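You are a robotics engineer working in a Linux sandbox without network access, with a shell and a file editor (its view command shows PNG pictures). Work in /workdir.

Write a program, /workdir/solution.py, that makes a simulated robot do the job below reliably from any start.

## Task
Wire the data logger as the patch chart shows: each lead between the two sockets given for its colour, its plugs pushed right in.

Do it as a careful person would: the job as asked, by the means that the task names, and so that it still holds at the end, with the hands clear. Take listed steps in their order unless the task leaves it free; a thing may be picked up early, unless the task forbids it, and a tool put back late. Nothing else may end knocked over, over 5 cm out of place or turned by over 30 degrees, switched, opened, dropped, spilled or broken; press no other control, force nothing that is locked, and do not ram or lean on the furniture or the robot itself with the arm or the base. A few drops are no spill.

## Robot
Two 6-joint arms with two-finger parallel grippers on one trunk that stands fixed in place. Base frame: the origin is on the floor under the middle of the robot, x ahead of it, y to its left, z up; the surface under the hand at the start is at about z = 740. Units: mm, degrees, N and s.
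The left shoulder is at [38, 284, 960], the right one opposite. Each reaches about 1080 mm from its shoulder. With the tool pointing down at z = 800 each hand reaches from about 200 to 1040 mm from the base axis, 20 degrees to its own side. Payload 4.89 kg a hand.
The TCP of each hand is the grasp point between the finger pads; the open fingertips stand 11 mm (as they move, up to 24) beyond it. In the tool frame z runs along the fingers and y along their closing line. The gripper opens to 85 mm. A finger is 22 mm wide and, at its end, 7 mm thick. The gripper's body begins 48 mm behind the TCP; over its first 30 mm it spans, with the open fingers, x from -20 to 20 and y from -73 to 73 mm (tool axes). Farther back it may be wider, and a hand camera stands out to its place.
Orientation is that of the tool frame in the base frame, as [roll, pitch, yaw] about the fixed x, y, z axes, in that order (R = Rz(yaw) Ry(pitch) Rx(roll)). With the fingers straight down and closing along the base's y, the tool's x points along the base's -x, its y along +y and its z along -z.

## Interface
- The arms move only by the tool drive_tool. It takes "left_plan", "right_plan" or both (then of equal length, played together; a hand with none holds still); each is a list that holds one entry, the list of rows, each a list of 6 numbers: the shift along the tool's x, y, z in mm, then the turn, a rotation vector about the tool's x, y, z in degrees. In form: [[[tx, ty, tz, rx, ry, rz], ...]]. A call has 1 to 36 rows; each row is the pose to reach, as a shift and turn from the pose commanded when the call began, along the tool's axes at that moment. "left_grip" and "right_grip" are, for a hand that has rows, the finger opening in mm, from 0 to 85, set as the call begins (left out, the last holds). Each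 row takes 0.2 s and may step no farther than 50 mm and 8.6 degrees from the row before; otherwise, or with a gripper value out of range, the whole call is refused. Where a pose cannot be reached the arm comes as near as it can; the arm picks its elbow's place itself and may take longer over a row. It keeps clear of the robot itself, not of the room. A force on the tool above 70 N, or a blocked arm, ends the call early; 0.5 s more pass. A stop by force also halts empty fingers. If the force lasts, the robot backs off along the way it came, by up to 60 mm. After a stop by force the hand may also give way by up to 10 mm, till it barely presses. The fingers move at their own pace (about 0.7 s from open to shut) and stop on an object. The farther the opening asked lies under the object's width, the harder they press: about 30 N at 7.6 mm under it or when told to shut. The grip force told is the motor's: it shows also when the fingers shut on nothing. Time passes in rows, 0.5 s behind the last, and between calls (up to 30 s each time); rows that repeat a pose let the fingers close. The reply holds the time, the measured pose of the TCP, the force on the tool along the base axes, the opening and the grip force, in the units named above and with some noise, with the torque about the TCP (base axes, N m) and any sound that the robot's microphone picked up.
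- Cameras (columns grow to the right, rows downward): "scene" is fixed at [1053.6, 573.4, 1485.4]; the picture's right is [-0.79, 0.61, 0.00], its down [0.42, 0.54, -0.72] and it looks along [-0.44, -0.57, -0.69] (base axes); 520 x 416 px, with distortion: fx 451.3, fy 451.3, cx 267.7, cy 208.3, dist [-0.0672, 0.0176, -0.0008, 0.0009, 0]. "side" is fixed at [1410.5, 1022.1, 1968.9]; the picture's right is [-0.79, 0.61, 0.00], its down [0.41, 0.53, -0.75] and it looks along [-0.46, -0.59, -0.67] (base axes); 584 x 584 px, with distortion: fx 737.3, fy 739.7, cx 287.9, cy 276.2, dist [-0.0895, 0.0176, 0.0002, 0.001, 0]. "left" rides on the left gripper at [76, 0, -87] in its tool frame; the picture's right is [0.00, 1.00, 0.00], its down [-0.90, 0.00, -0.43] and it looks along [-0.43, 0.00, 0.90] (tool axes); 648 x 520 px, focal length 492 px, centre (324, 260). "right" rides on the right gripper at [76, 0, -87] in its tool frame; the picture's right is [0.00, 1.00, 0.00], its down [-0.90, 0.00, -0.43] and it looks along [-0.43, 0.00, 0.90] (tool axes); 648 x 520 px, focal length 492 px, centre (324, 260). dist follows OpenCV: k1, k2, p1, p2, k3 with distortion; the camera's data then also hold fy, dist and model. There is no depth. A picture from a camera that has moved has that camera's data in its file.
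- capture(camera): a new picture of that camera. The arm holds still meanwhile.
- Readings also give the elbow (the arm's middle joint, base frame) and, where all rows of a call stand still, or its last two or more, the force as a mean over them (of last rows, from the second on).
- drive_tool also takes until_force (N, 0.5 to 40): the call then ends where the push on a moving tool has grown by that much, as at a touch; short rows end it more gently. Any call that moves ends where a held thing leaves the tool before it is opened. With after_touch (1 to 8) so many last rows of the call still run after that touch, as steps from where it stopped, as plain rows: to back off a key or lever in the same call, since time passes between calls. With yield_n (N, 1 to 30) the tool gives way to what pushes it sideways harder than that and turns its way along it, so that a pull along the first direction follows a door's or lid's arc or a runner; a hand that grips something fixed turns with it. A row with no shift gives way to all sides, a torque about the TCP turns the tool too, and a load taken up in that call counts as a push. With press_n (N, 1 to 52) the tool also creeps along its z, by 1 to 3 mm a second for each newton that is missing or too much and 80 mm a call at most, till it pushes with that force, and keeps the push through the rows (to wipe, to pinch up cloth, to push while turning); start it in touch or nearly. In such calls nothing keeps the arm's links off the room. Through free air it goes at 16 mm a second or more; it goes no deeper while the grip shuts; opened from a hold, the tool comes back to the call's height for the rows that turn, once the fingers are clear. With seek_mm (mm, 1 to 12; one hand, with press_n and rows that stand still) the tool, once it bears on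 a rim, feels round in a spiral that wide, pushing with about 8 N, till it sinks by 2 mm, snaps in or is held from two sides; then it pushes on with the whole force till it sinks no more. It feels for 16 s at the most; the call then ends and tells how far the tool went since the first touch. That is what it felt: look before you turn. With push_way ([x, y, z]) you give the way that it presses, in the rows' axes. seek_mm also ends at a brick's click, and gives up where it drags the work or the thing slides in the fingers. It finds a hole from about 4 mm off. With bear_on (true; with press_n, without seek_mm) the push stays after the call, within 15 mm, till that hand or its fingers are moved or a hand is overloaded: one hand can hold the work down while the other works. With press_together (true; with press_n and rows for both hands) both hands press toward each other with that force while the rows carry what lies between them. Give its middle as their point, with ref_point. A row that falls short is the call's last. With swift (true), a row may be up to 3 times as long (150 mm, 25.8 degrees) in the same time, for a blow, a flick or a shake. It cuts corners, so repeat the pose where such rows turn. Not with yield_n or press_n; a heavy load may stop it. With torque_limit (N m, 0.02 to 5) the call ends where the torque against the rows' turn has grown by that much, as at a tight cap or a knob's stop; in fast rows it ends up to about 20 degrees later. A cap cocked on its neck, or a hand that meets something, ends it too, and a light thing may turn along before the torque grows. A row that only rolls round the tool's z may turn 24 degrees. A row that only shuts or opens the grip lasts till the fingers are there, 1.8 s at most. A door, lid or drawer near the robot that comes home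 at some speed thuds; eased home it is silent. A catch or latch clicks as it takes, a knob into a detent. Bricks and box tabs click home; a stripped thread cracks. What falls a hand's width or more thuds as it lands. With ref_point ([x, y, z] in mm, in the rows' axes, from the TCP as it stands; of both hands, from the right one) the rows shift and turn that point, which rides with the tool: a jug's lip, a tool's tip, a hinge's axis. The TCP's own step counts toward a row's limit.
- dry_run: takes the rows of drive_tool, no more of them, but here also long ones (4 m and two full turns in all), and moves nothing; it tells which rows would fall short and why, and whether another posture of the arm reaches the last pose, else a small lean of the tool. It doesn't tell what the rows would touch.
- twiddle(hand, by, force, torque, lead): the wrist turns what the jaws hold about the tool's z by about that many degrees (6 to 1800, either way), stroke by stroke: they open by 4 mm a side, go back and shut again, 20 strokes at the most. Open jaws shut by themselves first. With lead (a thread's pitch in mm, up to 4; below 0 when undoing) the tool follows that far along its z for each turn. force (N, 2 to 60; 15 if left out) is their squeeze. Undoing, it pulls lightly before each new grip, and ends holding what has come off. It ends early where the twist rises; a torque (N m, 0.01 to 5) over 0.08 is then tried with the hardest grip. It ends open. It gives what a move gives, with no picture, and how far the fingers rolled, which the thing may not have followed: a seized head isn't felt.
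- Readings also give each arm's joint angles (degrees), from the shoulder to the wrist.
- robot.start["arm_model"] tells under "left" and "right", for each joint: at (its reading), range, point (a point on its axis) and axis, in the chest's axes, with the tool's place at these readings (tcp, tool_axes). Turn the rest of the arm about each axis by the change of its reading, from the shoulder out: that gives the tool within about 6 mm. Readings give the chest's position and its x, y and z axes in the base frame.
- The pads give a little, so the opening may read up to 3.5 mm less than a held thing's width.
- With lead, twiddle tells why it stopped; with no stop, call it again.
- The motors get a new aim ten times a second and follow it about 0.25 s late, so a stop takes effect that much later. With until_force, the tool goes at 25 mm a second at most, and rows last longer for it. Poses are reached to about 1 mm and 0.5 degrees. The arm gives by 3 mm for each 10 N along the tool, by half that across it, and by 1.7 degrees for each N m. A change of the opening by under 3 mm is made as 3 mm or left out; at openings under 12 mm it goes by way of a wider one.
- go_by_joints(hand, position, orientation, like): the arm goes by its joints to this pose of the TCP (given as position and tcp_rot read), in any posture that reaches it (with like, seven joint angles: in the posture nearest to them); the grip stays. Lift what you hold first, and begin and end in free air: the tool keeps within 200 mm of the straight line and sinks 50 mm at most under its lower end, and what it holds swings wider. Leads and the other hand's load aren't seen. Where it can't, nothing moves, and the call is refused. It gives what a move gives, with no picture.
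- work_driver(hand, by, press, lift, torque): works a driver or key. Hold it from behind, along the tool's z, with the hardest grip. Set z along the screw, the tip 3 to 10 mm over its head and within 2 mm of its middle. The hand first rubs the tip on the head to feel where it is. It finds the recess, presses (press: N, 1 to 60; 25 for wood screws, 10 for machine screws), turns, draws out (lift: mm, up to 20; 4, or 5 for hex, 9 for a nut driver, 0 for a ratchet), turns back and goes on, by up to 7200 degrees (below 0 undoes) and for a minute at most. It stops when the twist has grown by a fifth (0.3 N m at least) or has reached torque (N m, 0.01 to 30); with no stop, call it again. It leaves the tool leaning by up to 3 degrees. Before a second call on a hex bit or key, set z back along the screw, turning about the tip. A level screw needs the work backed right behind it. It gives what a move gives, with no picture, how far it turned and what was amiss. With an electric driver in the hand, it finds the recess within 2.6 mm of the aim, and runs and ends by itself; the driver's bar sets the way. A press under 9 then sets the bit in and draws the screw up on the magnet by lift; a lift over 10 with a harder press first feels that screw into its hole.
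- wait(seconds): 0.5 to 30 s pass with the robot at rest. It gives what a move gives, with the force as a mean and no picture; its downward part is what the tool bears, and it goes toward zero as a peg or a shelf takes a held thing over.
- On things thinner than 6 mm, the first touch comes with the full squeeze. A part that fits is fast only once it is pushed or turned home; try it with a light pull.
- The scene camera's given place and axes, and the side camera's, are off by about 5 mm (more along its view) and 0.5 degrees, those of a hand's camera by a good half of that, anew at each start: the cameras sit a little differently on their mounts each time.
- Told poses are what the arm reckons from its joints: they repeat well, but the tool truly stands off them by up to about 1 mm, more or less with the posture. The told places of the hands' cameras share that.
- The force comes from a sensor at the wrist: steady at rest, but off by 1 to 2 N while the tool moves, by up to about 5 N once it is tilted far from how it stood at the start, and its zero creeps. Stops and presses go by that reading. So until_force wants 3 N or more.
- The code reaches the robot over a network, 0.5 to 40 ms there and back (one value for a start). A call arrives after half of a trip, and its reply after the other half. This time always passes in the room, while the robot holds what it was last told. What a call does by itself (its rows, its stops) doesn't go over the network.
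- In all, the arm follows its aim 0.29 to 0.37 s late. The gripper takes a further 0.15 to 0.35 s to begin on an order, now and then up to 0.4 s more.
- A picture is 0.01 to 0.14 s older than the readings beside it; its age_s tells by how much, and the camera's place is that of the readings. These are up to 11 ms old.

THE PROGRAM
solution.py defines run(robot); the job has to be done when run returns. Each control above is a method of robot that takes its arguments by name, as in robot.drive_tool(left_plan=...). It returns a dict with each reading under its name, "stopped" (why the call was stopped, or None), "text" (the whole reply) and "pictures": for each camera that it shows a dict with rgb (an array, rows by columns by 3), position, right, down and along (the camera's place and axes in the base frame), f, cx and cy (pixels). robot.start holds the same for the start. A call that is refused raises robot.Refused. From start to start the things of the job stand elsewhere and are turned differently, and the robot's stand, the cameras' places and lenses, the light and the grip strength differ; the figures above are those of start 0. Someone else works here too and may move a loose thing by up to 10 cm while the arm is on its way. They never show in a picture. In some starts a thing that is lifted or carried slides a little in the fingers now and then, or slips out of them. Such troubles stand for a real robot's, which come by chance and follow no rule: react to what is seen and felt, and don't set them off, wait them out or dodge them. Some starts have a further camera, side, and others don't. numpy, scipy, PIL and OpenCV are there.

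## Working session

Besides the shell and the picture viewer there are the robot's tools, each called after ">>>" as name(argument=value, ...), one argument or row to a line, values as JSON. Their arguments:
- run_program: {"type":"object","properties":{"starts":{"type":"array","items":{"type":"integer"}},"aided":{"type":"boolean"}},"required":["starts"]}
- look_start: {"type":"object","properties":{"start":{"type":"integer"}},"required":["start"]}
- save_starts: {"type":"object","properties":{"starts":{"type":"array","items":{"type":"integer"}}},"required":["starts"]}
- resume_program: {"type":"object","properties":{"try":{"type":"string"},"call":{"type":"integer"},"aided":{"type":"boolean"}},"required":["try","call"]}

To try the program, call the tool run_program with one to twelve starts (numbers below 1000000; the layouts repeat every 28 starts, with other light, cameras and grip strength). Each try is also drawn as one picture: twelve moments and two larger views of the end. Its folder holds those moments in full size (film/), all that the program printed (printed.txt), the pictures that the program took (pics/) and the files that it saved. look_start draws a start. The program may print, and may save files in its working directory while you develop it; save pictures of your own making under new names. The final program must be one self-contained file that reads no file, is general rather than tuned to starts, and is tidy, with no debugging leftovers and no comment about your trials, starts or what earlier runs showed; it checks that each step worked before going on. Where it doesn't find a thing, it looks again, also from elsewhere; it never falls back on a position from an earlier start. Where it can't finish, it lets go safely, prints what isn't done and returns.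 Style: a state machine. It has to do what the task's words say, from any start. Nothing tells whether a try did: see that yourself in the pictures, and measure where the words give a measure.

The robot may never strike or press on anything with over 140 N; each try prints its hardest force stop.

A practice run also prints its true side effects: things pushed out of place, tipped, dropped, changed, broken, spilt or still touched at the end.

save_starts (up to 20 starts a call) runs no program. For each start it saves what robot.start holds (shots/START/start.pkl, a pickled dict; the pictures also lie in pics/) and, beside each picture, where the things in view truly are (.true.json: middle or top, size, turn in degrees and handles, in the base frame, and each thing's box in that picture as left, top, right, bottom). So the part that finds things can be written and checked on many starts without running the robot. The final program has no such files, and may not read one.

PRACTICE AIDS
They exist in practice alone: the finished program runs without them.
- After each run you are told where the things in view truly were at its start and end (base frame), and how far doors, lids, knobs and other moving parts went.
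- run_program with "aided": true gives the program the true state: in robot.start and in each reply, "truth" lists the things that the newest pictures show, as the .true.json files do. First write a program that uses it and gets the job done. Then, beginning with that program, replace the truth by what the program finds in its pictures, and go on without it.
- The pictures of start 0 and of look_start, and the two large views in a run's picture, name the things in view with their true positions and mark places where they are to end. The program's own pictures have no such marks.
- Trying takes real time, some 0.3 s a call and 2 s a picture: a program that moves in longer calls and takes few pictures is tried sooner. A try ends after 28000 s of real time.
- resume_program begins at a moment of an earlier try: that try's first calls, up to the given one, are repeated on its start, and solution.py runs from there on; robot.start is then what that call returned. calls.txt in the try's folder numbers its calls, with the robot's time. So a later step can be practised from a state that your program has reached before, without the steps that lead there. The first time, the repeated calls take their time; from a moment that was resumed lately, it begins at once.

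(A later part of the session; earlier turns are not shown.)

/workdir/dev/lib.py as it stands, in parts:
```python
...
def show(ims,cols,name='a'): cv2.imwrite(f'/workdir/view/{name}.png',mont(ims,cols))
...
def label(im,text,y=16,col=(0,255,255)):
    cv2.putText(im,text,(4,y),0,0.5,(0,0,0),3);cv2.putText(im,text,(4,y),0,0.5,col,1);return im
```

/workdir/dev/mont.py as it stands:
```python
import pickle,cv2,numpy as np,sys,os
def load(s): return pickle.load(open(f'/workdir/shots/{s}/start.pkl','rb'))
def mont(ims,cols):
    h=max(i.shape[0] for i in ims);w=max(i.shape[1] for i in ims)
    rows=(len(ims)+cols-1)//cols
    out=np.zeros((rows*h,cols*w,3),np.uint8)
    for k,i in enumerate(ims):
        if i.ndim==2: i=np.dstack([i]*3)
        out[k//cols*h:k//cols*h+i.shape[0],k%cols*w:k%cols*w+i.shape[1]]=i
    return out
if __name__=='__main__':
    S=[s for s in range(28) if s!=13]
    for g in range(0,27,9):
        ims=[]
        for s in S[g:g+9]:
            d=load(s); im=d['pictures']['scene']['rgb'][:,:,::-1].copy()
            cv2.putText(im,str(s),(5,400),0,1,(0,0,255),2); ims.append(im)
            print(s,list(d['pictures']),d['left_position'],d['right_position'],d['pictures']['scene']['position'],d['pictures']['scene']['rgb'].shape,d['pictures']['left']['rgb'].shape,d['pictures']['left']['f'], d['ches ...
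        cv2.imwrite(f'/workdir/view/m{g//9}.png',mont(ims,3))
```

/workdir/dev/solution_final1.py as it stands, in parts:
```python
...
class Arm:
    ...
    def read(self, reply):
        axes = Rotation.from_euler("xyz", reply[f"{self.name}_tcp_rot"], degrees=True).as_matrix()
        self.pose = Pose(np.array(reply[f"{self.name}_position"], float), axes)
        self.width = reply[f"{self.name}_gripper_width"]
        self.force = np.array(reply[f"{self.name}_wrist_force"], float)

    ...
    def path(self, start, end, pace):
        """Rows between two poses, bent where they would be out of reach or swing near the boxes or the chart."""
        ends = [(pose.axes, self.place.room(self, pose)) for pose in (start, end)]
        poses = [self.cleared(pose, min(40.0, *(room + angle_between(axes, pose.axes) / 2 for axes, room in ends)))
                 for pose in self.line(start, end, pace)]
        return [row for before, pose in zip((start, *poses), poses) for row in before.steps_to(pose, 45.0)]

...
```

View /workdir/view/b.png

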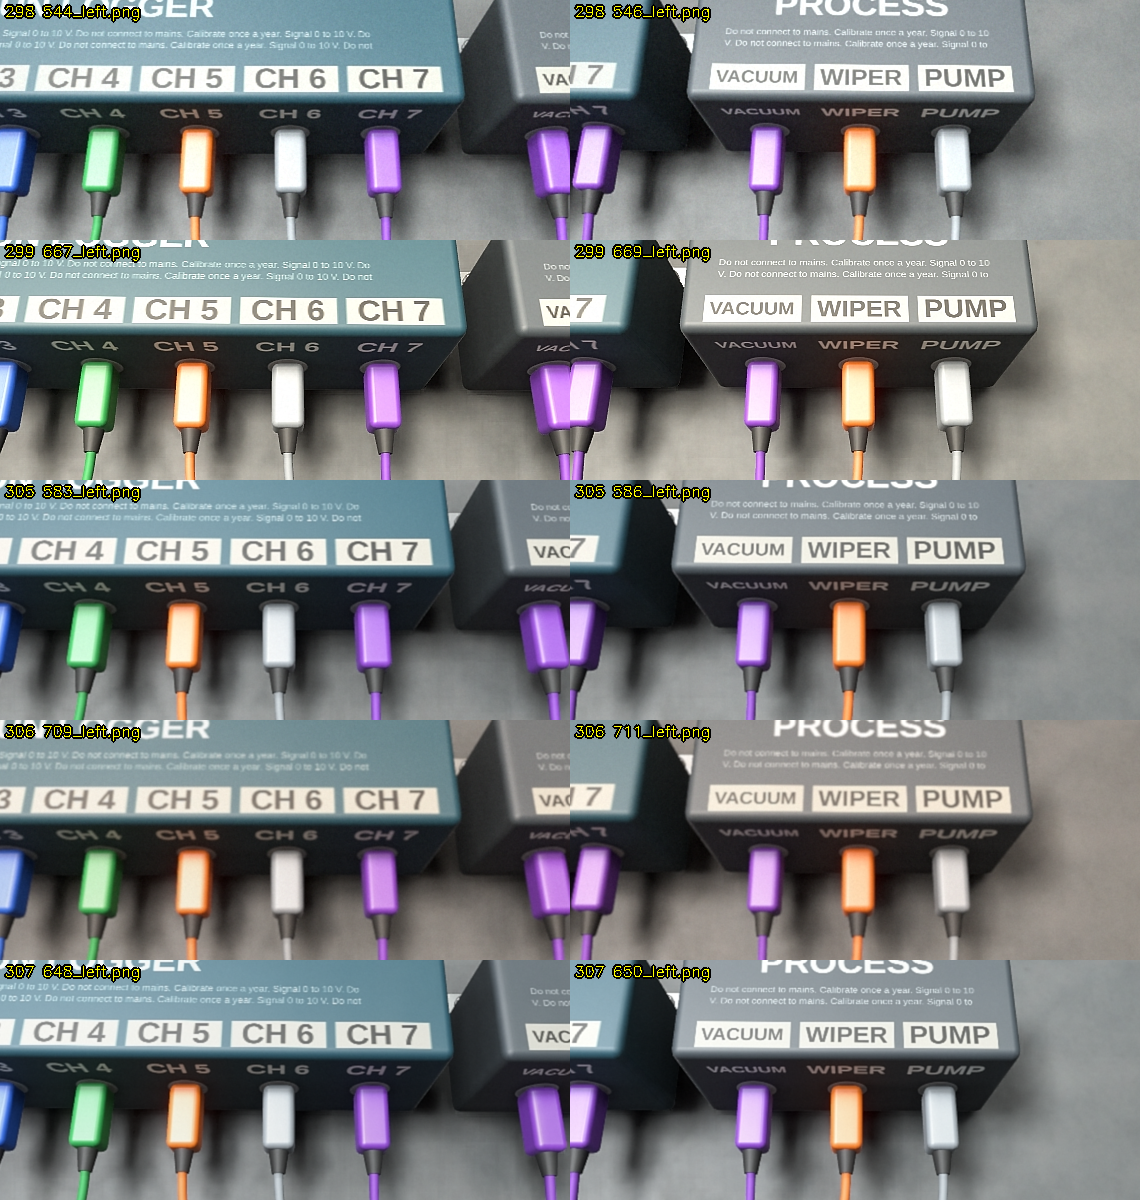

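View /workdir/view/c.png

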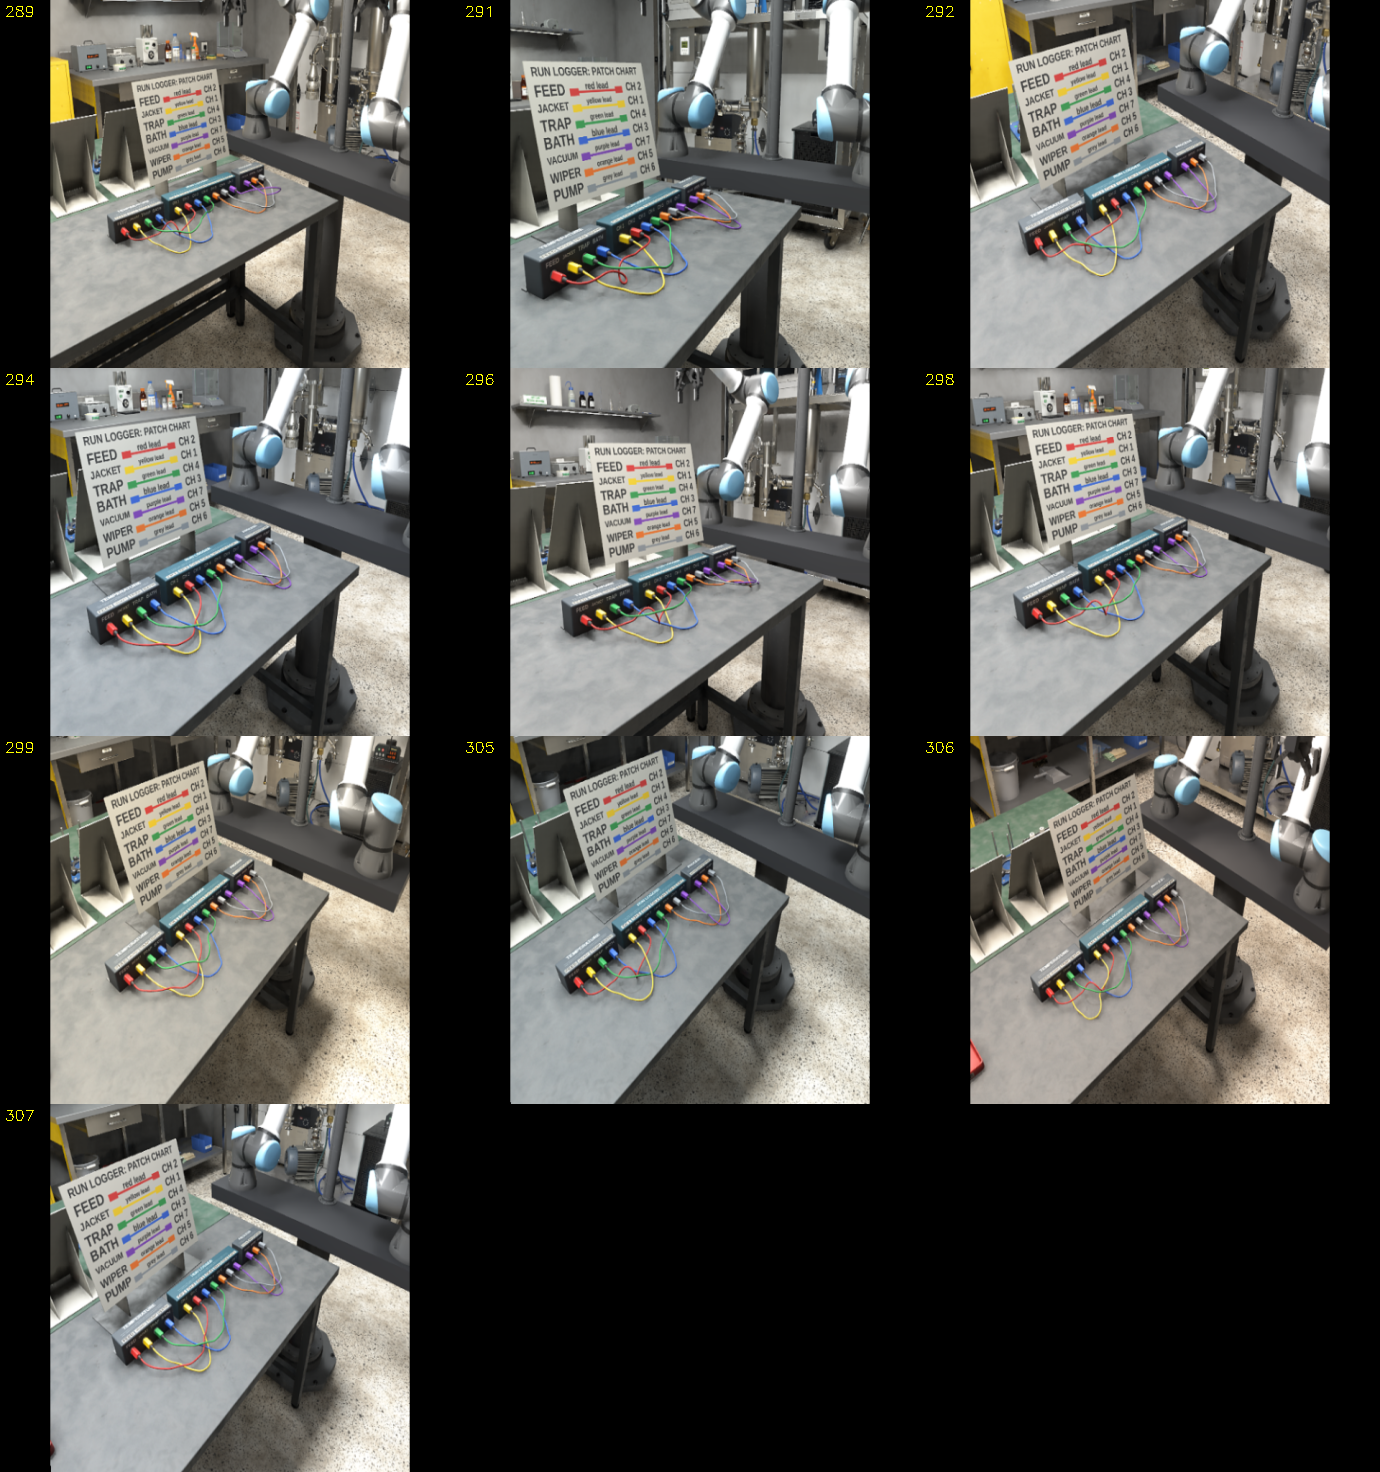

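>>> run_program(
  starts=[312,315,321,328,308,309,310,311,314,318,323,330],
)

```text
start 312: the simulator could not run this start; take another

start 315: the program ran to its end; ended at 1411 s after 643 calls; force stops 0; side effects: none; picture: runs/028_start315/film.png
truly, at the start (base frame, mm): green lead middle [976.0, 17.0, 743.0]; green plug middle [1025.0, -92.0, 747.0], turned -166.0 degrees; green plug middle [974.0, -105.0, 747.0], turned -167.0 degrees; yellow lead middle [921.0, 17.0, 745.0]; yellow plug middle [924.0, -105.0, 747.0], turned 171.0 degrees; yellow plug middle [876.0, -93.0, 747.0], turned 171.0 degrees; blue lead middle [862.0, 43.0, 744.0]; blue plug middle [810.0, -65.0, 747.0], turned 141.0 degrees; blue plug middle [768.0, -34.0, 747.0], turned 141.0 degrees; red lead middle [701.0, -15.0, 743.0]; red plug middle [739.0, -130.0, 747.0], turned -174.0 degrees; red plug middle [687.0, -135.0, 747.0], turned -174.0 degrees; purple lead middle [565.0, -3.0, 743.0]; purple plug middle [607.0, -116.0, 747.0], turned -172.0 degrees; purple plug middle [556.0, -124.0, 747.0], turned -172.0 degrees; orange lead middle [482.0, -9.0, 743.0]
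truly, at the end (base frame, mm): green lead middle [826.0, -92.0, 769.0]; green plug middle [700.0, -183.0, 772.0], turned 180.0 degrees; green plug middle [944.0, -183.0, 772.0], turned 1.0 degrees; yellow lead middle [905.0, -72.0, 756.0]; yellow plug middle [986.0, -183.0, 772.0], turned -180.0 degrees; yellow plug middle [826.0, -183.0, 772.0], turned 180.0 degrees; blue lead middle [824.0, -72.0, 755.0]; blue plug middle [902.0, -183.0, 772.0], turned -180.0 degrees; blue plug middle [742.0, -183.0, 772.0], turned 180.0 degrees; red lead middle [909.0, -117.0, 767.0]; red plug middle [1028.0, -183.0, 772.0], turned -180.0 degrees; red plug middle [784.0, -183.0, 772.0], turned 179.0 degrees; purple lead middle [536.0, -67.0, 755.0]; purple plug middle [574.0, -183.0, 772.0], turned -180.0 degrees; purple plug middle [497.0, -183.0, 772.0], turned 180.0 degrees; orange lead middle [555.0, -77.0, 760.0]

start 321: the program ran to its end; ended at 1601 s after 714 calls; force stops 0; side effects: none; picture: runs/028_start321/film.png
truly, at the start (base frame, mm): green lead middle [964.0, 35.0, 743.0]; green plug middle [1039.0, -61.0, 747.0], turned -155.0 degrees; green plug middle [992.0, -83.0, 747.0], turned -155.0 degrees; yellow lead middle [818.0, 86.0, 743.0]; yellow plug middle [864.0, -24.0, 747.0], turned -170.0 degrees; yellow plug middle [813.0, -36.0, 747.0], turned -171.0 degrees; blue lead middle [819.0, -7.0, 743.0]; blue plug middle [861.0, -120.0, 747.0], turned -172.0 degrees; blue plug middle [809.0, -127.0, 747.0], turned -172.0 degrees; red lead middle [708.0, 40.0, 743.0]; red plug middle [745.0, -76.0, 747.0], turned -175.0 degrees; red plug middle [693.0, -81.0, 747.0], turned -175.0 degrees; purple lead middle [549.0,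 19.0, 743.0]; purple plug middle [613.0, -84.0, 747.0], turned -161.0 degrees; purple plug middle [564.0, -102.0, 747.0], turned -161.0 degrees; orange lead middle [478.0, -18.0, 743.0]
truly, at the end (base frame, mm): green lead middle [822.0, -87.0, 766.0]; green plug middle [700.0, -183.0, 772.0], turned 180.0 degrees; green plug middle [944.0, -183.0, 772.0], turned -180.0 degrees; yellow lead middle [909.0, -73.0, 757.0]; yellow plug middle [986.0, -183.0, 772.0], turned -180.0 degrees; yellow plug middle [826.0, -183.0, 772.0], turned 180.0 degrees; blue lead middle [812.0, -74.0, 754.0]; blue plug middle [902.0, -183.0, 772.0], turned -180.0 degrees; blue plug middle [742.0, -183.0, 772.0], turned 180.0 degrees; red lead middle [912.0, -124.0, 764.0]; red plug middle [1028.0, -183.0, 772.0], turned -180.0 degrees; red plug middle [784.0, -183.0, 772.0], turned 180.0 degrees; purple lead middle [536.0, -67.0, 754.0]; purple plug middle [574.0, -183.0, 772.0], turned 180.0 degrees; purple plug middle [497.0, -183.0, 772.0], turned -180.0 degrees; orange lead middle [556.0, -77.0, 758.0]

start 328: the program ran to its end; ended at 1471 s after 704 calls; force stops 0; side effects: none; picture: runs/028_start328/film.png
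truly, at the start (base frame, mm): green lead middle [935.0, 105.0, 741.0]; green plug middle [966.0, -12.0, 747.0], turned -178.0 degrees; green plug middle [914.0, -14.0, 747.0], turned -177.0 degrees; yellow lead middle [927.0, -14.0, 743.0]; yellow plug middle [952.0, -132.0, 747.0], turned 180.0 degrees; yellow plug middle [900.0, -132.0, 747.0], turned 180.0 degrees; blue lead middle [779.0, 40.0, 743.0]; blue plug middle [819.0, -72.0, 747.0], turned -170.0 degrees; blue plug middle [768.0, -82.0, 747.0], turned -175.0 degrees; red lead middle [702.0, -2.0, 743.0]; red plug middle [731.0, -120.0, 747.0], turned -172.0 degrees; red plug middle [678.0, -122.0, 747.0], turned 179.0 degrees; purple lead middle [598.0, 24.0, 743.0]; purple plug middle [619.0, -95.0, 747.0], turned 178.0 degrees; purple plug middle [567.0, -93.0, 747.0], turned 178.0 degrees; orange lead middle [462.0, -6.0, 743.0]
truly, at the end (base frame, mm): green lead middle [816.0, -93.0, 771.0]; green plug middle [944.0, -183.0, 772.0], turned -180.0 degrees; green plug middle [700.0, -183.0, 772.0], turned 180.0 degrees; yellow lead middle [904.0, -84.0, 762.0]; yellow plug middle [826.0, -183.0, 772.0], turned -180.0 degrees; yellow plug middle [986.0, -183.0, 772.0], turned -180.0 degrees; blue lead middle [817.0, -73.0, 759.0]; blue plug middle [902.0, -183.0, 772.0], turned -180.0 degrees; blue plug middle [742.0, -183.0, 772.0], turned 180.0 degrees; red lead middle [909.0, -112.0, 768.0]; red plug middle [1028.0, -183.0, 772.0], turned -179.0 degrees; red plug middle [784.0, -183.0, 772.0], turned 179.0 degrees; purple lead middle [536.0, -67.0, 755.0]; purple plug middle [574.0, -183.0, 772.0], turned 180.0 degrees; purple plug middle [497.0, -183.0, 772.0], turned 180.0 degrees;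 orange lead middle [555.0, -77.0, 759.0]

start 308: the program ran to its end; ended at 1438 s after 662 calls; force stops 1, the hardest at 70 N; side effects: none; picture: runs/028_start308/film.png
truly, at the start (base frame, mm): green lead middle [940.0, 157.0, 743.0]; green plug middle [974.0, 39.0, 747.0], turned -178.0 degrees; green plug middle [922.0, 39.0, 747.0], turned -176.0 degrees; yellow lead middle [877.0, 190.0, 742.0]; yellow plug middle [879.0, 77.0, 747.0], turned 165.0 degrees; yellow plug middle [828.0, 72.0, 747.0], turned 170.0 degrees; blue lead middle [771.0, 100.0, 743.0]; blue plug middle [767.0, -21.0, 747.0], turned 165.0 degrees; blue plug middle [716.0, -8.0, 747.0], turned 165.0 degrees; red lead middle [667.0, 112.0, 743.0]; red plug middle [665.0, -9.0, 747.0], turned 166.0 degrees; red plug middle [614.0, 3.0, 747.0], turned 166.0 degrees; purple lead middle [548.0, 83.0, 743.0]; purple plug middle [572.0, -36.0, 747.0], turned 179.0 degrees; purple plug middle [520.0, -35.0, 747.0], turned 179.0 degrees; orange lead middle [496.0, 181.0, 743.0]
truly, at the end (base frame, mm): green lead middle [778.0, -3.0, 773.0]; green plug middle [894.0, -83.0, 772.0], turned -180.0 degrees; green plug middle [650.0, -83.0, 772.0], turned 137.0 degrees; yellow lead middle [853.0, 27.0, 753.0]; yellow plug middle [936.0, -83.0, 772.0], turned -180.0 degrees; yellow plug middle [776.0, -83.0, 772.0], turned 180.0 degrees; blue lead middle [769.0, 27.0, 754.0]; blue plug middle [852.0, -83.0, 772.0], turned -180.0 degrees; blue plug middle [692.0, -83.0, 772.0], turned 180.0 degrees; red lead middle [852.0, -10.0, 768.0]; red plug middle [734.0, -83.0, 772.0], turned 180.0 degrees; red plug middle [978.0, -83.0, 772.0], turned -180.0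 degrees; purple lead middle [487.0, 33.0, 755.0]; purple plug middle [524.0, -83.0, 772.0], turned -180.0 degrees; purple plug middle [447.0, -83.0, 772.0], turned 180.0 degrees; orange lead middle [503.0, 23.0, 760.0]

start 309: the program ran to its end; ended at 1128 s after 519 calls; force stops 0; side effects: none; picture: runs/028_start309/film.png
truly, at the start (base frame, mm): green lead middle [900.0, 208.0, 741.0]; green plug middle [966.0, 106.0, 747.0], turned -160.0 degrees; green plug middle [917.0, 88.0, 747.0], turned -160.0 degrees; yellow lead middle [869.0, 118.0, 743.0]; yellow plug middle [912.0, 2.0, 747.0], turned 178.0 degrees; yellow plug middle [860.0, 4.0, 747.0], turned 178.0 degrees; blue lead middle [696.0, 115.0, 744.0]; blue plug middle [779.0, 27.0, 747.0], turned -154.0 degrees; blue plug middle [734.0, 0.0, 747.0], turned -149.0 degrees; red lead middle [670.0, 120.0, 746.0]; red plug middle [683.0, -1.0, 747.0], turned 173.0 degrees; red plug middle [631.0, 6.0, 747.0], turned 174.0 degrees; purple lead middle [589.0, 140.0, 743.0]; purple plug middle [573.0, 20.0, 747.0], turned 160.0 degrees; purple plug middle [524.0, 38.0, 747.0], turned 160.0 degrees; orange lead middle [428.0, 159.0, 743.0]
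truly, at the end (base frame, mm): green lead middle [769.0, 8.0, 771.0]; green plug middle [650.0, -83.0, 772.0], turned 180.0 degrees; green plug middle [894.0, -83.0, 772.0], turned -180.0 degrees; yellow lead middle [846.0, 27.0, 755.0]; yellow plug middle [936.0, -83.0, 772.0], turned -180.0 degrees; yellow plug middle [776.0, -83.0, 772.0], turned 180.0 degrees; blue lead middle [773.0, 28.0, 755.0]; blue plug middle [852.0, -83.0, 772.0], turned -180.0 degrees; blue plug middle [692.0, -83.0, 772.0], turned 180.0 degrees; red lead middle [862.0, -21.0, 769.0]; red plug middle [734.0, -83.0, 772.0], turned 0.0 degrees; red plug middle [978.0, -83.0, 772.0], turned 0.0 degrees; purple lead middle [485.0, 33.0, 755.0]; purple plug middle [524.0, -83.0, 772.0], turned -180.0 degrees; purple plug middle [447.0, -83.0, 772.0], turned 180.0 degrees; orange lead middle [504.0, 23.0, 759.0]

start 310: the program ran to its end; ended at 1110 s after 544 calls; force stops 0; side effects: none; picture: runs/028_start310/film.png
truly, at the start (base frame, mm): green lead middle [980.0, 99.0, 743.0]; green plug middle [1010.0, -18.0, 747.0], turned -178.0 degrees; green plug middle [958.0, -20.0, 747.0], turned -178.0 degrees; yellow lead middle [888.0, 88.0, 743.0]; yellow plug middle [884.0, -33.0, 747.0], turned 166.0 degrees; yellow plug middle [834.0, -20.0, 747.0], turned 166.0 degrees; blue lead middle [791.0, 137.0, 743.0]; blue plug middle [777.0, 17.0, 747.0], turned 161.0 degrees; blue plug middle [728.0, 34.0, 747.0], turned 161.0 degrees; red lead middle [620.0, 128.0, 743.0]; red plug middle [667.0, 16.0, 747.0], turned -170.0 degrees; red plug middle [616.0, 7.0, 747.0], turned -170.0 degrees; purple lead middle [556.0, 96.0, 743.0]; purple plug middle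 [580.0, -22.0, 747.0], turned 179.0 degrees; purple plug middle [528.0, -21.0, 747.0], turned 179.0 degrees; orange lead middle [387.0, 115.0, 743.0]
truly, at the end (base frame, mm): green lead middle [775.0, -4.0, 766.0]; green plug middle [650.0, -83.0, 772.0], turned 180.0 degrees; green plug middle [894.0, -83.0, 772.0], turned -180.0 degrees; yellow lead middle [856.0, 27.0, 754.0]; yellow plug middle [936.0, -83.0, 772.0], turned -180.0 degrees; yellow plug middle [776.0, -83.0, 772.0], turned 180.0 degrees; blue lead middle [772.0, 27.0, 754.0]; blue plug middle [852.0, -83.0, 772.0], turned -180.0 degrees; blue plug middle [692.0, -83.0, 772.0], turned 180.0 degrees; red lead middle [857.0, 15.0, 772.0]; red plug middle [978.0, -83.0, 772.0], turned -180.0 degrees; red plug middle [734.0, -83.0, 772.0], turned 145.0 degrees; purple lead middle [486.0, 33.0, 755.0]; purple plug middle [524.0, -83.0, 772.0], turned -180.0 degrees; purple plug middle [447.0, -83.0, 772.0], turned 180.0 degrees; orange lead middle [505.0, 23.0, 759.0]

start 311: the program ran to its end; ended at 1599 s after 714 calls; force stops 0; side effects: none; picture: runs/028_start311/film.png
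truly, at the start (base frame, mm): green lead middle [903.0, 96.0, 743.0]; green plug middle [976.0, -1.0, 747.0], turned -156.0 degrees; green plug middle [929.0, -23.0, 747.0], turned -156.0 degrees; yellow lead middle [850.0, 98.0, 744.0]; yellow plug middle [866.0, -24.0, 747.0], turned -178.0 degrees; yellow plug middle [816.0, -15.0, 747.0], turned 175.0 degrees; blue lead middle [766.0, 96.0, 743.0]; blue plug middle [769.0, -25.0, 747.0], turned 172.0 degrees; blue plug middle [719.0, -15.0, 747.0], turned 167.0 degrees; red lead middle [644.0, 96.0, 743.0]; red plug middle [667.0, -23.0, 747.0], turned -180.0 degrees; red plug middle [615.0, -23.0, 747.0], turned 180.0 degrees; purple lead middle [571.0, 93.0, 743.0]; purple plug middle [576.0, -29.0, 747.0], turned 168.0 degrees; purple plug middle [525.0, -18.0, 747.0], turned 168.0 degrees; orange lead middle [422.0, 124.0, 743.0]
truly, at the end (base frame, mm): green lead middle [768.0, 13.0, 762.0]; green plug middle [894.0, -83.0, 772.0], turned -180.0 degrees; green plug middle [650.0, -83.0, 772.0], turned -85.0 degrees; yellow lead middle [856.0, 28.0, 755.0]; yellow plug middle [936.0, -83.0, 772.0], turned -180.0 degrees; yellow plug middle [776.0, -83.0, 772.0], turned 180.0 degrees; blue lead middle [772.0, 28.0, 755.0]; blue plug middle [852.0, -83.0, 772.0], turned -180.0 degrees; blue plug middle [692.0, -83.0, 772.0], turned 180.0 degrees; red lead middle [858.0, 14.0, 761.0]; red plug middle [978.0, -83.0, 772.0], turned -180.0 degrees; red plug middle [734.0, -83.0, 772.0], turned 180.0 degrees; purple lead middle [485.0, 33.0, 755.0]; purple plug middle [524.0, -83.0, 772.0], turned -180.0 degrees; purple plug middle [447.0, -83.0, 772.0], turned 180.0 degrees; orange lead middle [507.0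, 23.0, 759.0]

start 314: the program ran to its end; ended at 1276 s after 589 calls; force stops 0; side effects: none; picture: runs/028_start314/film.png
truly, at the start (base frame, mm): green lead middle [1040.0, 184.0, 743.0]; green plug middle [1015.0, 66.0, 747.0], turned 156.0 degrees; green plug middle [967.0, 87.0, 747.0], turned 156.0 degrees; yellow lead middle [904.0, 176.0, 743.0]; yellow plug middle [890.0, 56.0, 747.0], turned 161.0 degrees; yellow plug middle [841.0, 73.0, 747.0], turned 161.0 degrees; blue lead middle [738.0, 136.0, 743.0]; blue plug middle [768.0, 19.0, 747.0], turned -178.0 degrees; blue plug middle [716.0, 17.0, 747.0], turned -178.0 degrees; red lead middle [616.0, 148.0, 743.0]; red plug middle [668.0, 37.0, 747.0], turned -167.0 degrees; red plug middle [618.0, 28.0, 747.0], turned -170.0 degrees; purple lead middle [573.0, 150.0, 746.0]; purple plug middle [573.0, 26.0, 747.0], turned 172.0 degrees; purple plug middle [523.0, 43.0, 747.0], turned 166.0 degrees; orange lead middle [504.0, 134.0, 744.0]
truly, at the end (base frame, mm): green lead middle [773.0, 55.0, 771.0]; green plug middle [650.0, -33.0, 772.0], turned 180.0 degrees; green plug middle [894.0, -33.0, 772.0], turned -180.0 degrees; yellow lead middle [857.0, 78.0, 754.0]; yellow plug middle [936.0, -33.0, 772.0], turned -180.0 degrees; yellow plug middle [776.0, -33.0, 772.0], turned 180.0 degrees; blue lead middle [773.0, 78.0, 755.0]; blue plug middle [852.0, -33.0, 772.0], turned -180.0 degrees; blue plug middle [692.0, -33.0, 772.0], turned 180.0 degrees; red lead middle [858.0, 64.0, 760.0]; red plug middle [978.0, -33.0, 772.0], turned -180.0 degrees; red plug middle [734.0, -33.0, 772.0], turned 180.0 degrees; purple lead middle [487.0, 83.0, 754.0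]; purple plug middle [524.0, -33.0, 772.0], turned 180.0 degrees; purple plug middle [447.0, -33.0, 772.0], turned 180.0 degrees; orange lead middle [505.0, 72.0, 757.0]

start 318: the program ran to its end; ended at 1257 s after 575 calls; force stops 0; side effects: none; picture: runs/028_start318/film.png
truly, at the start (base frame, mm): green lead middle [932.0, 135.0, 743.0]; green plug middle [972.0, 21.0, 747.0], turned -173.0 degrees; green plug middle [920.0, 15.0, 747.0], turned -173.0 degrees; yellow lead middle [866.0, 181.0, 743.0]; yellow plug middle [877.0, 60.0, 747.0], turned 173.0 degrees; yellow plug middle [826.0, 67.0, 747.0], turned 173.0 degrees; blue lead middle [710.0, 146.0, 743.0]; blue plug middle [768.0, 39.0, 747.0], turned -164.0 degrees; blue plug middle [718.0, 25.0, 747.0], turned -164.0 degrees; red lead middle [631.0, 160.0, 743.0]; red plug middle [673.0, 47.0, 747.0], turned -172.0 degrees; red plug middle [622.0, 40.0, 747.0], turned -172.0 degrees; purple lead middle [549.0, 168.0, 743.0]; purple plug middle [577.0, 51.0, 747.0], turned -179.0 degrees; purple plug middle [525.0, 50.0, 747.0], turned -179.0 degrees; orange lead middle [421.0, 173.0, 743.0]
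truly, at the end (base frame, mm): green lead middle [781.0, 63.0, 776.0]; green plug middle [894.0, -33.0, 772.0], turned -180.0 degrees; green plug middle [650.0, -33.0, 772.0], turned 180.0 degrees; yellow lead middle [854.0, 77.0, 753.0]; yellow plug middle [936.0, -33.0, 772.0], turned -180.0 degrees; yellow plug middle [776.0, -33.0, 772.0], turned 180.0 degrees; blue lead middle [773.0, 78.0, 754.0]; blue plug middle [852.0, -33.0, 772.0], turned -180.0 degrees; blue plug middle [692.0, -33.0, 772.0], turned 180.0 degrees; red lead middle [853.0, 49.0, 768.0]; red plug middle [734.0, -33.0, 772.0], turned 180.0 degrees; red plug middle [978.0, -33.0, 772.0], turned -180.0 degrees; purple lead middle [486.0, 83.0, 755.0]; purple plug middle [524.0, -33.0, 772.0], turned -180.0 degrees; purple plug middle [447.0, -33.0, 772.0], turned 180.0 degrees; orange lead middle [505.0, 73.0, 759.0]

start 323: the program ran to its end; ended at 1128 s after 522 calls; force stops 0; side effects: none; picture: runs/028_start323/film.png
truly, at the start (base frame, mm): green lead middle [913.0, 145.0, 743.0]; green plug middle [998.0, 59.0, 747.0], turned -148.0 degrees; green plug middle [954.0, 31.0, 747.0], turned -147.0 degrees; yellow lead middle [908.0, 155.0, 746.0]; yellow plug middle [890.0, 39.0, 747.0], turned 157.0 degrees; yellow plug middle [839.0, 52.0, 747.0], turned 156.0 degrees; blue lead middle [747.0, 112.0, 743.0]; blue plug middle [776.0, -5.0, 747.0], turned -179.0 degrees; blue plug middle [724.0, -6.0, 747.0], turned -179.0 degrees; red lead middle [633.0, 139.0, 743.0]; red plug middle [666.0, 19.0, 747.0], turned -173.0 degrees; red plug middle [617.0, 22.0, 747.0], turned -178.0 degrees; purple lead middle [552.0, 129.0, 743.0]; purple plug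 middle [572.0, 7.0, 747.0], turned 179.0 degrees; purple plug middle [522.0, 16.0, 747.0], turned 177.0 degrees; orange lead middle [437.0, 161.0, 743.0]
truly, at the end (base frame, mm): green lead middle [777.0, -3.0, 768.0]; green plug middle [650.0, -83.0, 772.0], turned 180.0 degrees; green plug middle [894.0, -83.0, 772.0], turned -180.0 degrees; yellow lead middle [856.0, 28.0, 754.0]; yellow plug middle [936.0, -83.0, 772.0], turned -180.0 degrees; yellow plug middle [776.0, -83.0, 772.0], turned 180.0 degrees; blue lead middle [773.0, 28.0, 754.0]; blue plug middle [852.0, -83.0, 772.0], turned -180.0 degrees; blue plug middle [692.0, -83.0, 772.0], turned 180.0 degrees; red lead middle [848.0, 9.0, 774.0]; red plug middle [734.0, -83.0, 772.0], turned 180.0 degrees; red plug middle [978.0, -83.0, 772.0], turned -180.0 degrees; purple lead middle [487.0, 33.0, 755.0]; purple plug middle [524.0, -83.0, 772.0], turned -180.0 degrees; purple plug middle [447.0, -83.0, 772.0], turned 180.0 degrees; orange lead middle [504.0, 22.0, 761.0]

start 330: the program ran to its end; ended at 1345 s after 616 calls; force stops 0; side effects: none; picture: runs/028_start330/film.png
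truly, at the start (base frame, mm): green lead middle [931.0, 105.0, 743.0]; green plug middle [981.0, -6.0, 747.0], turned -168.0 degrees; green plug middle [930.0, -16.0, 747.0], turned -168.0 degrees; yellow lead middle [787.0, 187.0, 743.0]; yellow plug middle [809.0, 68.0, 747.0], turned 178.0 degrees; yellow plug middle [757.0, 70.0, 747.0], turned 178.0 degrees; blue lead middle [817.0, 83.0, 743.0]; blue plug middle [842.0, -35.0, 747.0], turned 179.0 degrees; blue plug middle [790.0, -35.0, 747.0], turned 179.0 degrees; red lead middle [647.0, 89.0, 743.0]; red plug middle [671.0, -30.0, 747.0], turned 179.0 degrees; red plug middle [619.0, -29.0, 747.0], turned 179.0 degrees; purple lead middle [542.0, 107.0, 743.0]; purple plug middle [570.0, -10.0, 747.0], turned -179.0 degrees; purple plug middle [518.0, -11.0, 747.0], turned -179.0 degrees; orange lead middle [473.0, 187.0, 742.0]
truly, at the end (base frame, mm): green lead middle [780.0, 13.0, 771.0]; green plug middle [894.0, -83.0, 772.0], turned -180.0 degrees; green plug middle [650.0, -83.0, 772.0], turned -180.0 degrees; yellow lead middle [861.0, 26.0, 753.0]; yellow plug middle [936.0, -83.0, 772.0], turned -180.0 degrees; yellow plug middle [776.0, -83.0, 772.0], turned 180.0 degrees; blue lead middle [791.0, 25.0, 757.0]; blue plug middle [852.0, -83.0, 772.0], turned -180.0 degrees; blue plug middle [692.0, -83.0, 772.0], turned 180.0 degrees; red lead middle [854.0, -1.0, 764.0]; red plug middle [734.0, -83.0, 772.0], turned 180.0 degrees; red plug middle [978.0, -83.0, 772.0], turned -180.0 degrees; purple lead middle [486.0, 33.0, 755.0]; purple plug middle [524.0, -83.0, 772.0], turned -180.0 degrees; purple plug middle [447.0, -83.0, 772.0], turned 180.0 degrees; orange lead middle [496.0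, 19.0, 761.0]
```

```bash
cd /workdir && wc -c runs/028_*/printed.txt | tail -1; python - <<'E'
import re
L=[l.split() for l in open('/workdir/runs/028_start308/calls.txt') if l[0].isdigit()]
t=[float(l[1]) for l in L]; d=[b-a for a,b in zip([0]+t,t)]
i=0
while i<len(L):
    j=i
    while j<len(L) and L[j][3]=='drive_tool' and d[j]<1.35: j+=1
    if j-i>=4: print(L[i][0],f"t{t[i]:.0f}",j-i,' '.join(f"{x:.1f}" for x in d[i-2:j+3]))
    i=max(j,i+1)
E
python - <<'E'
exec(open('/workdir/dev/lib.py').read())
ims=[]
for s in (315,321,328,308,309,310,311,314,318,323,330):
    files=sorted(glob.glob(f'/workdir/runs/028_start{s}/pics/*.png'),key=lambda f:int(os.path.basename(f).split('_')[0]))
    a,b=(cv2.imread(f)[140:320] for f in files[-2:])
    ims.append(label(np.hstack([a[:,90:470],b[:,170:480]]).copy(),str(s)))
show(ims,2)
E
```

```text
0 total
86 t210 8 1.1 2.2 1.0 1.1 1.0 1.0 1.0 1.1 1.0 1.0 2.1 3.2 0.0
121 t272 8 1.0 2.3 1.0 1.0 1.1 1.0 1.0 1.0 1.1 1.0 2.1 3.1 0.1
166 t398 8 1.0 2.3 1.0 1.0 1.1 1.0 1.0 1.0 1.1 1.0 2.3 3.1 0.0
202 t465 4 1.0 7.2 1.0 1.0 1.1 1.0 1.8 3.2 0.0
231 t521 7 2.6 2.3 1.0 1.0 1.1 1.0 1.0 1.0 1.1 2.2 3.2 0.0
258 t575 8 2.7 2.2 1.0 1.1 1.0 1.0 1.1 1.0 1.0 1.0 1.7 3.1 0.1
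321 t712 8 2.7 2.2 1.1 1.0 1.0 1.1 1.0 1.0 1.0 1.1 2.6 3.2 0.0
427 t972 8 1.1 2.2 1.0 1.1 1.0 1.0 1.1 1.0 1.0 1.1 2.2 3.2 0.0
458 t1029 8 2.7 2.3 1.0 1.1 1.0 1.0 1.1 1.0 1.0 1.1 1.6 3.1 0.1
493 t1094 7 2.6 2.3 1.0 1.0 1.1 1.0 1.0 1.1 1.0 2.2 3.2 0.0
521 t1144 5 1.0 8.4 1.1 1.0 1.0 1.1 1.0 1.8 3.2 0.0
558 t1255 7 2.6 2.2 1.1 1.0 1.0 1.1 1.0 1.0 1.1 2.2 3.2 0.0
588 t1305 7 2.8 2.2 1.0 1.1 1.0 1.0 1.0 1.1 1.0 2.3 3.1 0.1
618 t1366 7 1.0 7.5 1.0 1.0 1.1 1.0 1.0 1.1 1.0 1.8 3.2 0.0
644 t1410 7 2.6 2.2 1.1 1.0 1.0 1.0 1.1 1.0 1.0 2.1 3.1 0.1
```

View /workdir/view/a.png

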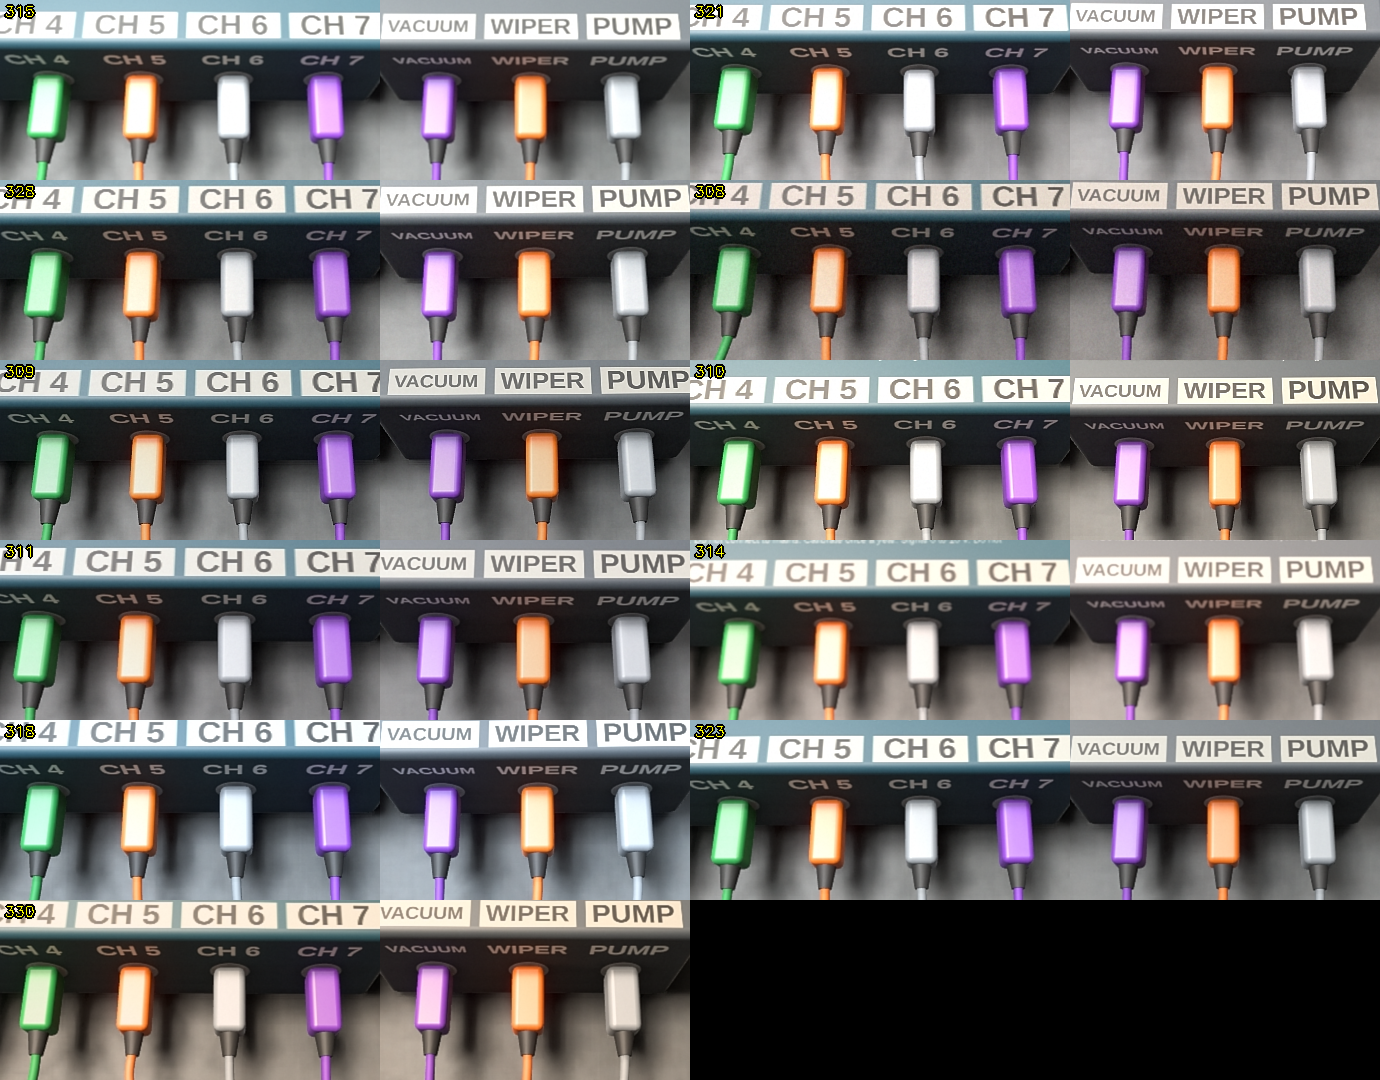

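```bash
cd /workdir && python - <<'E'
L=[l.split() for l in open('/workdir/runs/028_start308/calls.txt') if l[0].isdigit()]
t=[float(l[1]) for l in L]; d=[b-a for a,b in zip([0]+t,t)]
print(' '.join((f"[{L[i][0]}]" if L[i][3]=='capture' else f"{d[i]:.1f}") for i in range(325,430)))
E
ls runs/028_start308/pics | grep png | tr '\n' ' ' | cut -c1-1900 | sed 's/_left.png//g' | cut -c200-700
```

```text
1.0 1.0 1.1 2.6 3.2 [331] 2.6 [333] 4.4 [335] 3.8 [337] 1.3 2.4 2.0 [341] 1.2 2.0 4.6 2.0 1.2 1.8 3.5 4.6 [350] 2.8 [352] 4.1 [354] 4.7 [356] 1.2 2.7 0.9 [360] 1.2 2.1 3.1 2.1 1.2 1.8 3.5 2.2 [369] 3.0 [371] 5.5 [373] 1.3 2.6 1.8 1.7 3.4 7.0 3.0 [381] 4.9 [383] 1.2 2.7 1.8 1.8 3.5 6.8 3.8 [391] 5.8 [393] 1.2 2.5 1.8 1.8 3.5 6.8 3.9 [401] 1.8 3.3 1.8 3.8 2.1 [407] 7.9 7.1 6.0 9.0 [412] 10.0 3.3 3.2 4.5 4.6 5.2 2.8 6.1 1.7 [422] 2.6 1.0 1.1 2.2 1.0 1.1 1.0 1.0
8 186 198 213 215 217 219 222 224 228 235 247 250 252 254 256 258 262 269 282 284 286 290 298 311 313 316 318 320 322 324 333 335 350 352 354 358 365 378 380 382 384 389 398 400 402 404 408 418 420 422 431 433 441 443 452 458 464 474 490 492 494 496 498 502 509 522 524 526 528 530 532 534 538 545 557 559 561 565 571 584 586 588 590 594 602 612 625 627 629 631 633 637 643 655 657 659 662 666 672 686 688 690 694 
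```

```bash
cd /workdir && cmp solution.py dev/solution_final1.py && cat > solution.py <<'E'
def run(robot):
    print(robot.start["stopped"])
    print("\n".join(l[:260] for l in robot.start["text"].splitlines() if not l.startswith(("right", "chest")) and "joint" not in l))
E
sed -n '357,362p' runs/028_start308/calls.txt
```

```text
357 775.8 s drive_tool
358 778.5 s drive_tool
359 779.4 s drive_tool
360 779.4 s capture
361 780.6 s drive_tool
362 782.7 s drive_tool
```

>>> resume_program(
  try="028_start308",
  call=359,
)

```text
start 308: the program ran to its end; ended at 779 s after 0 calls; force stops 1, the hardest at 70 N; side effects: lg green lead b is still touched; picture: runs/029_start308/film.png
truly, at the start (base frame, mm): green lead middle [940.0, 157.0, 743.0]; green plug middle [974.0, 39.0, 747.0], turned -178.0 degrees; green plug middle [922.0, 39.0, 747.0], turned -176.0 degrees; yellow lead middle [877.0, 190.0, 742.0]; yellow plug middle [879.0, 77.0, 747.0], turned 165.0 degrees; yellow plug middle [828.0, 72.0, 747.0], turned 170.0 degrees; blue lead middle [771.0, 100.0, 743.0]; blue plug middle [767.0, -21.0, 747.0], turned 165.0 degrees; blue plug middle [716.0, -8.0, 747.0], turned 165.0 degrees; red lead middle [667.0, 112.0, 743.0]; red plug middle [665.0, -9.0, 747.0], turned 166.0 degrees; red plug middle [614.0, 3.0, 747.0], turned 166.0 degrees; purple lead middle [548.0, 83.0, 743.0]; purple plug middle [572.0, -36.0, 747.0], turned 179.0 degrees; purple plug middle [520.0, -35.0, 747.0], turned 179.0 degrees; orange lead middle [496.0, 181.0, 743.0]
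truly, at the end (base frame, mm): green lead middle [861.0, 53.0, 758.0]; green plug middle [894.0, -83.0, 772.0], turned 180.0 degrees; green plug middle [928.0, 117.0, 748.0], turned -115.0 degrees; yellow lead middle [853.0, 27.0, 753.0]; yellow plug middle [936.0, -83.0, 772.0], turned -180.0 degrees; yellow plug middle [776.0, -83.0, 772.0], turned 180.0 degrees; blue lead middle [771.0, 28.0, 755.0]; blue plug middle [852.0, -83.0, 772.0], turned -180.0 degrees; blue plug middle [692.0, -83.0, 772.0], turned 180.0 degrees; red lead middle [855.0, -1.0, 769.0]; red plug middle [734.0, -83.0, 772.0], turned 180.0 degrees; red plug middle [978.0, -83.0, 772.0], turned -180.0 degrees; purple lead middle [548.0, 83.0, 743.0]; purple plug middle [572.0, -36.0, 747.0], turned 179.0 degrees; purple plug middle [520.0, -35.0, 747.0], turned 179.0 degrees; orange lead middle [496.0, 181.0, 743.0]
stopped in row 1 (left hand): the force on the tool passed its limit at 70 N (the readings are from after the stop); the commanded pose is now the measured one
time: 779.4
left_position: [897.4, 131.6, 771.4]
left_tcp_rot: [-179.7, -30.5, -31.2]
left_wrist_force: [-1.4, 1.7, 2.6]
left_mean force: [-2.39, 2.81, 4.55]
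left_moment: [-0.18, -0.14, 0.02]
left_gripper_width: 14.8
left_gripper_force: 42.5
left_elbow: [419.0, 369.1, 1181.0]
stops so far: 1, the hardest at 70 N
stopped in row 1 (left hand): the force on the tool passed its limit at 70 N (the readings are from after the stop); the commanded pose is now the measured one
```

```bash
cd /workdir && cp dev/solution_final1.py solution.py && cmp solution.py runs/028_start308/solution.py && python - <<'E'
exec(open('/workdir/dev/lib.py').read())
show([label(cv2.imread(f'/workdir/runs/028_start308/pics/{n}_left.png'),str(n)) for n in (384,389)],2)
E
```

```text
(no output)
```

View /workdir/view/a.png

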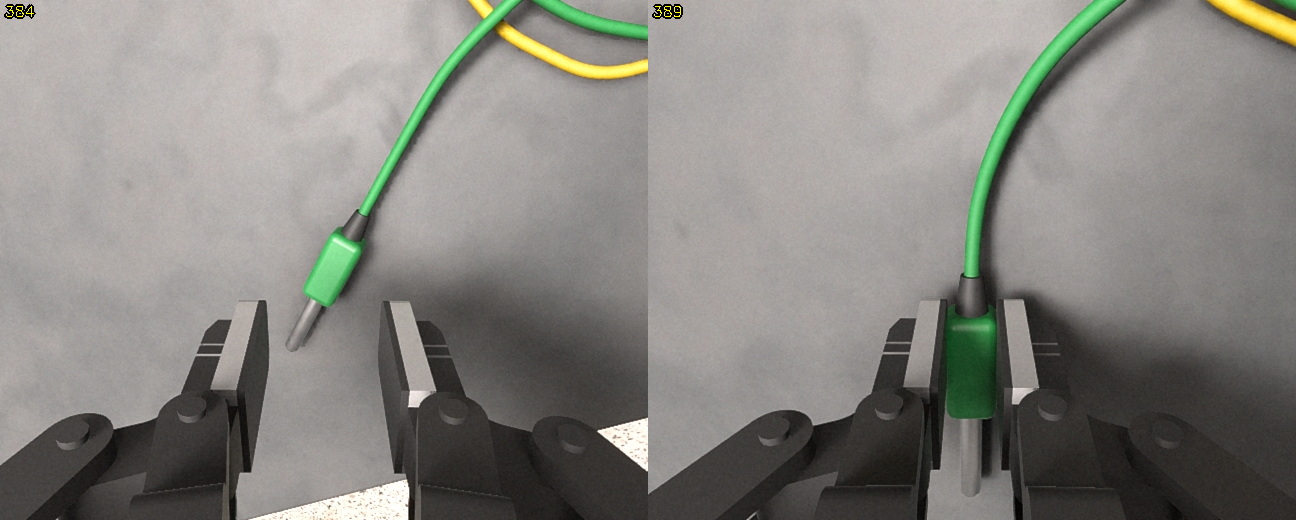

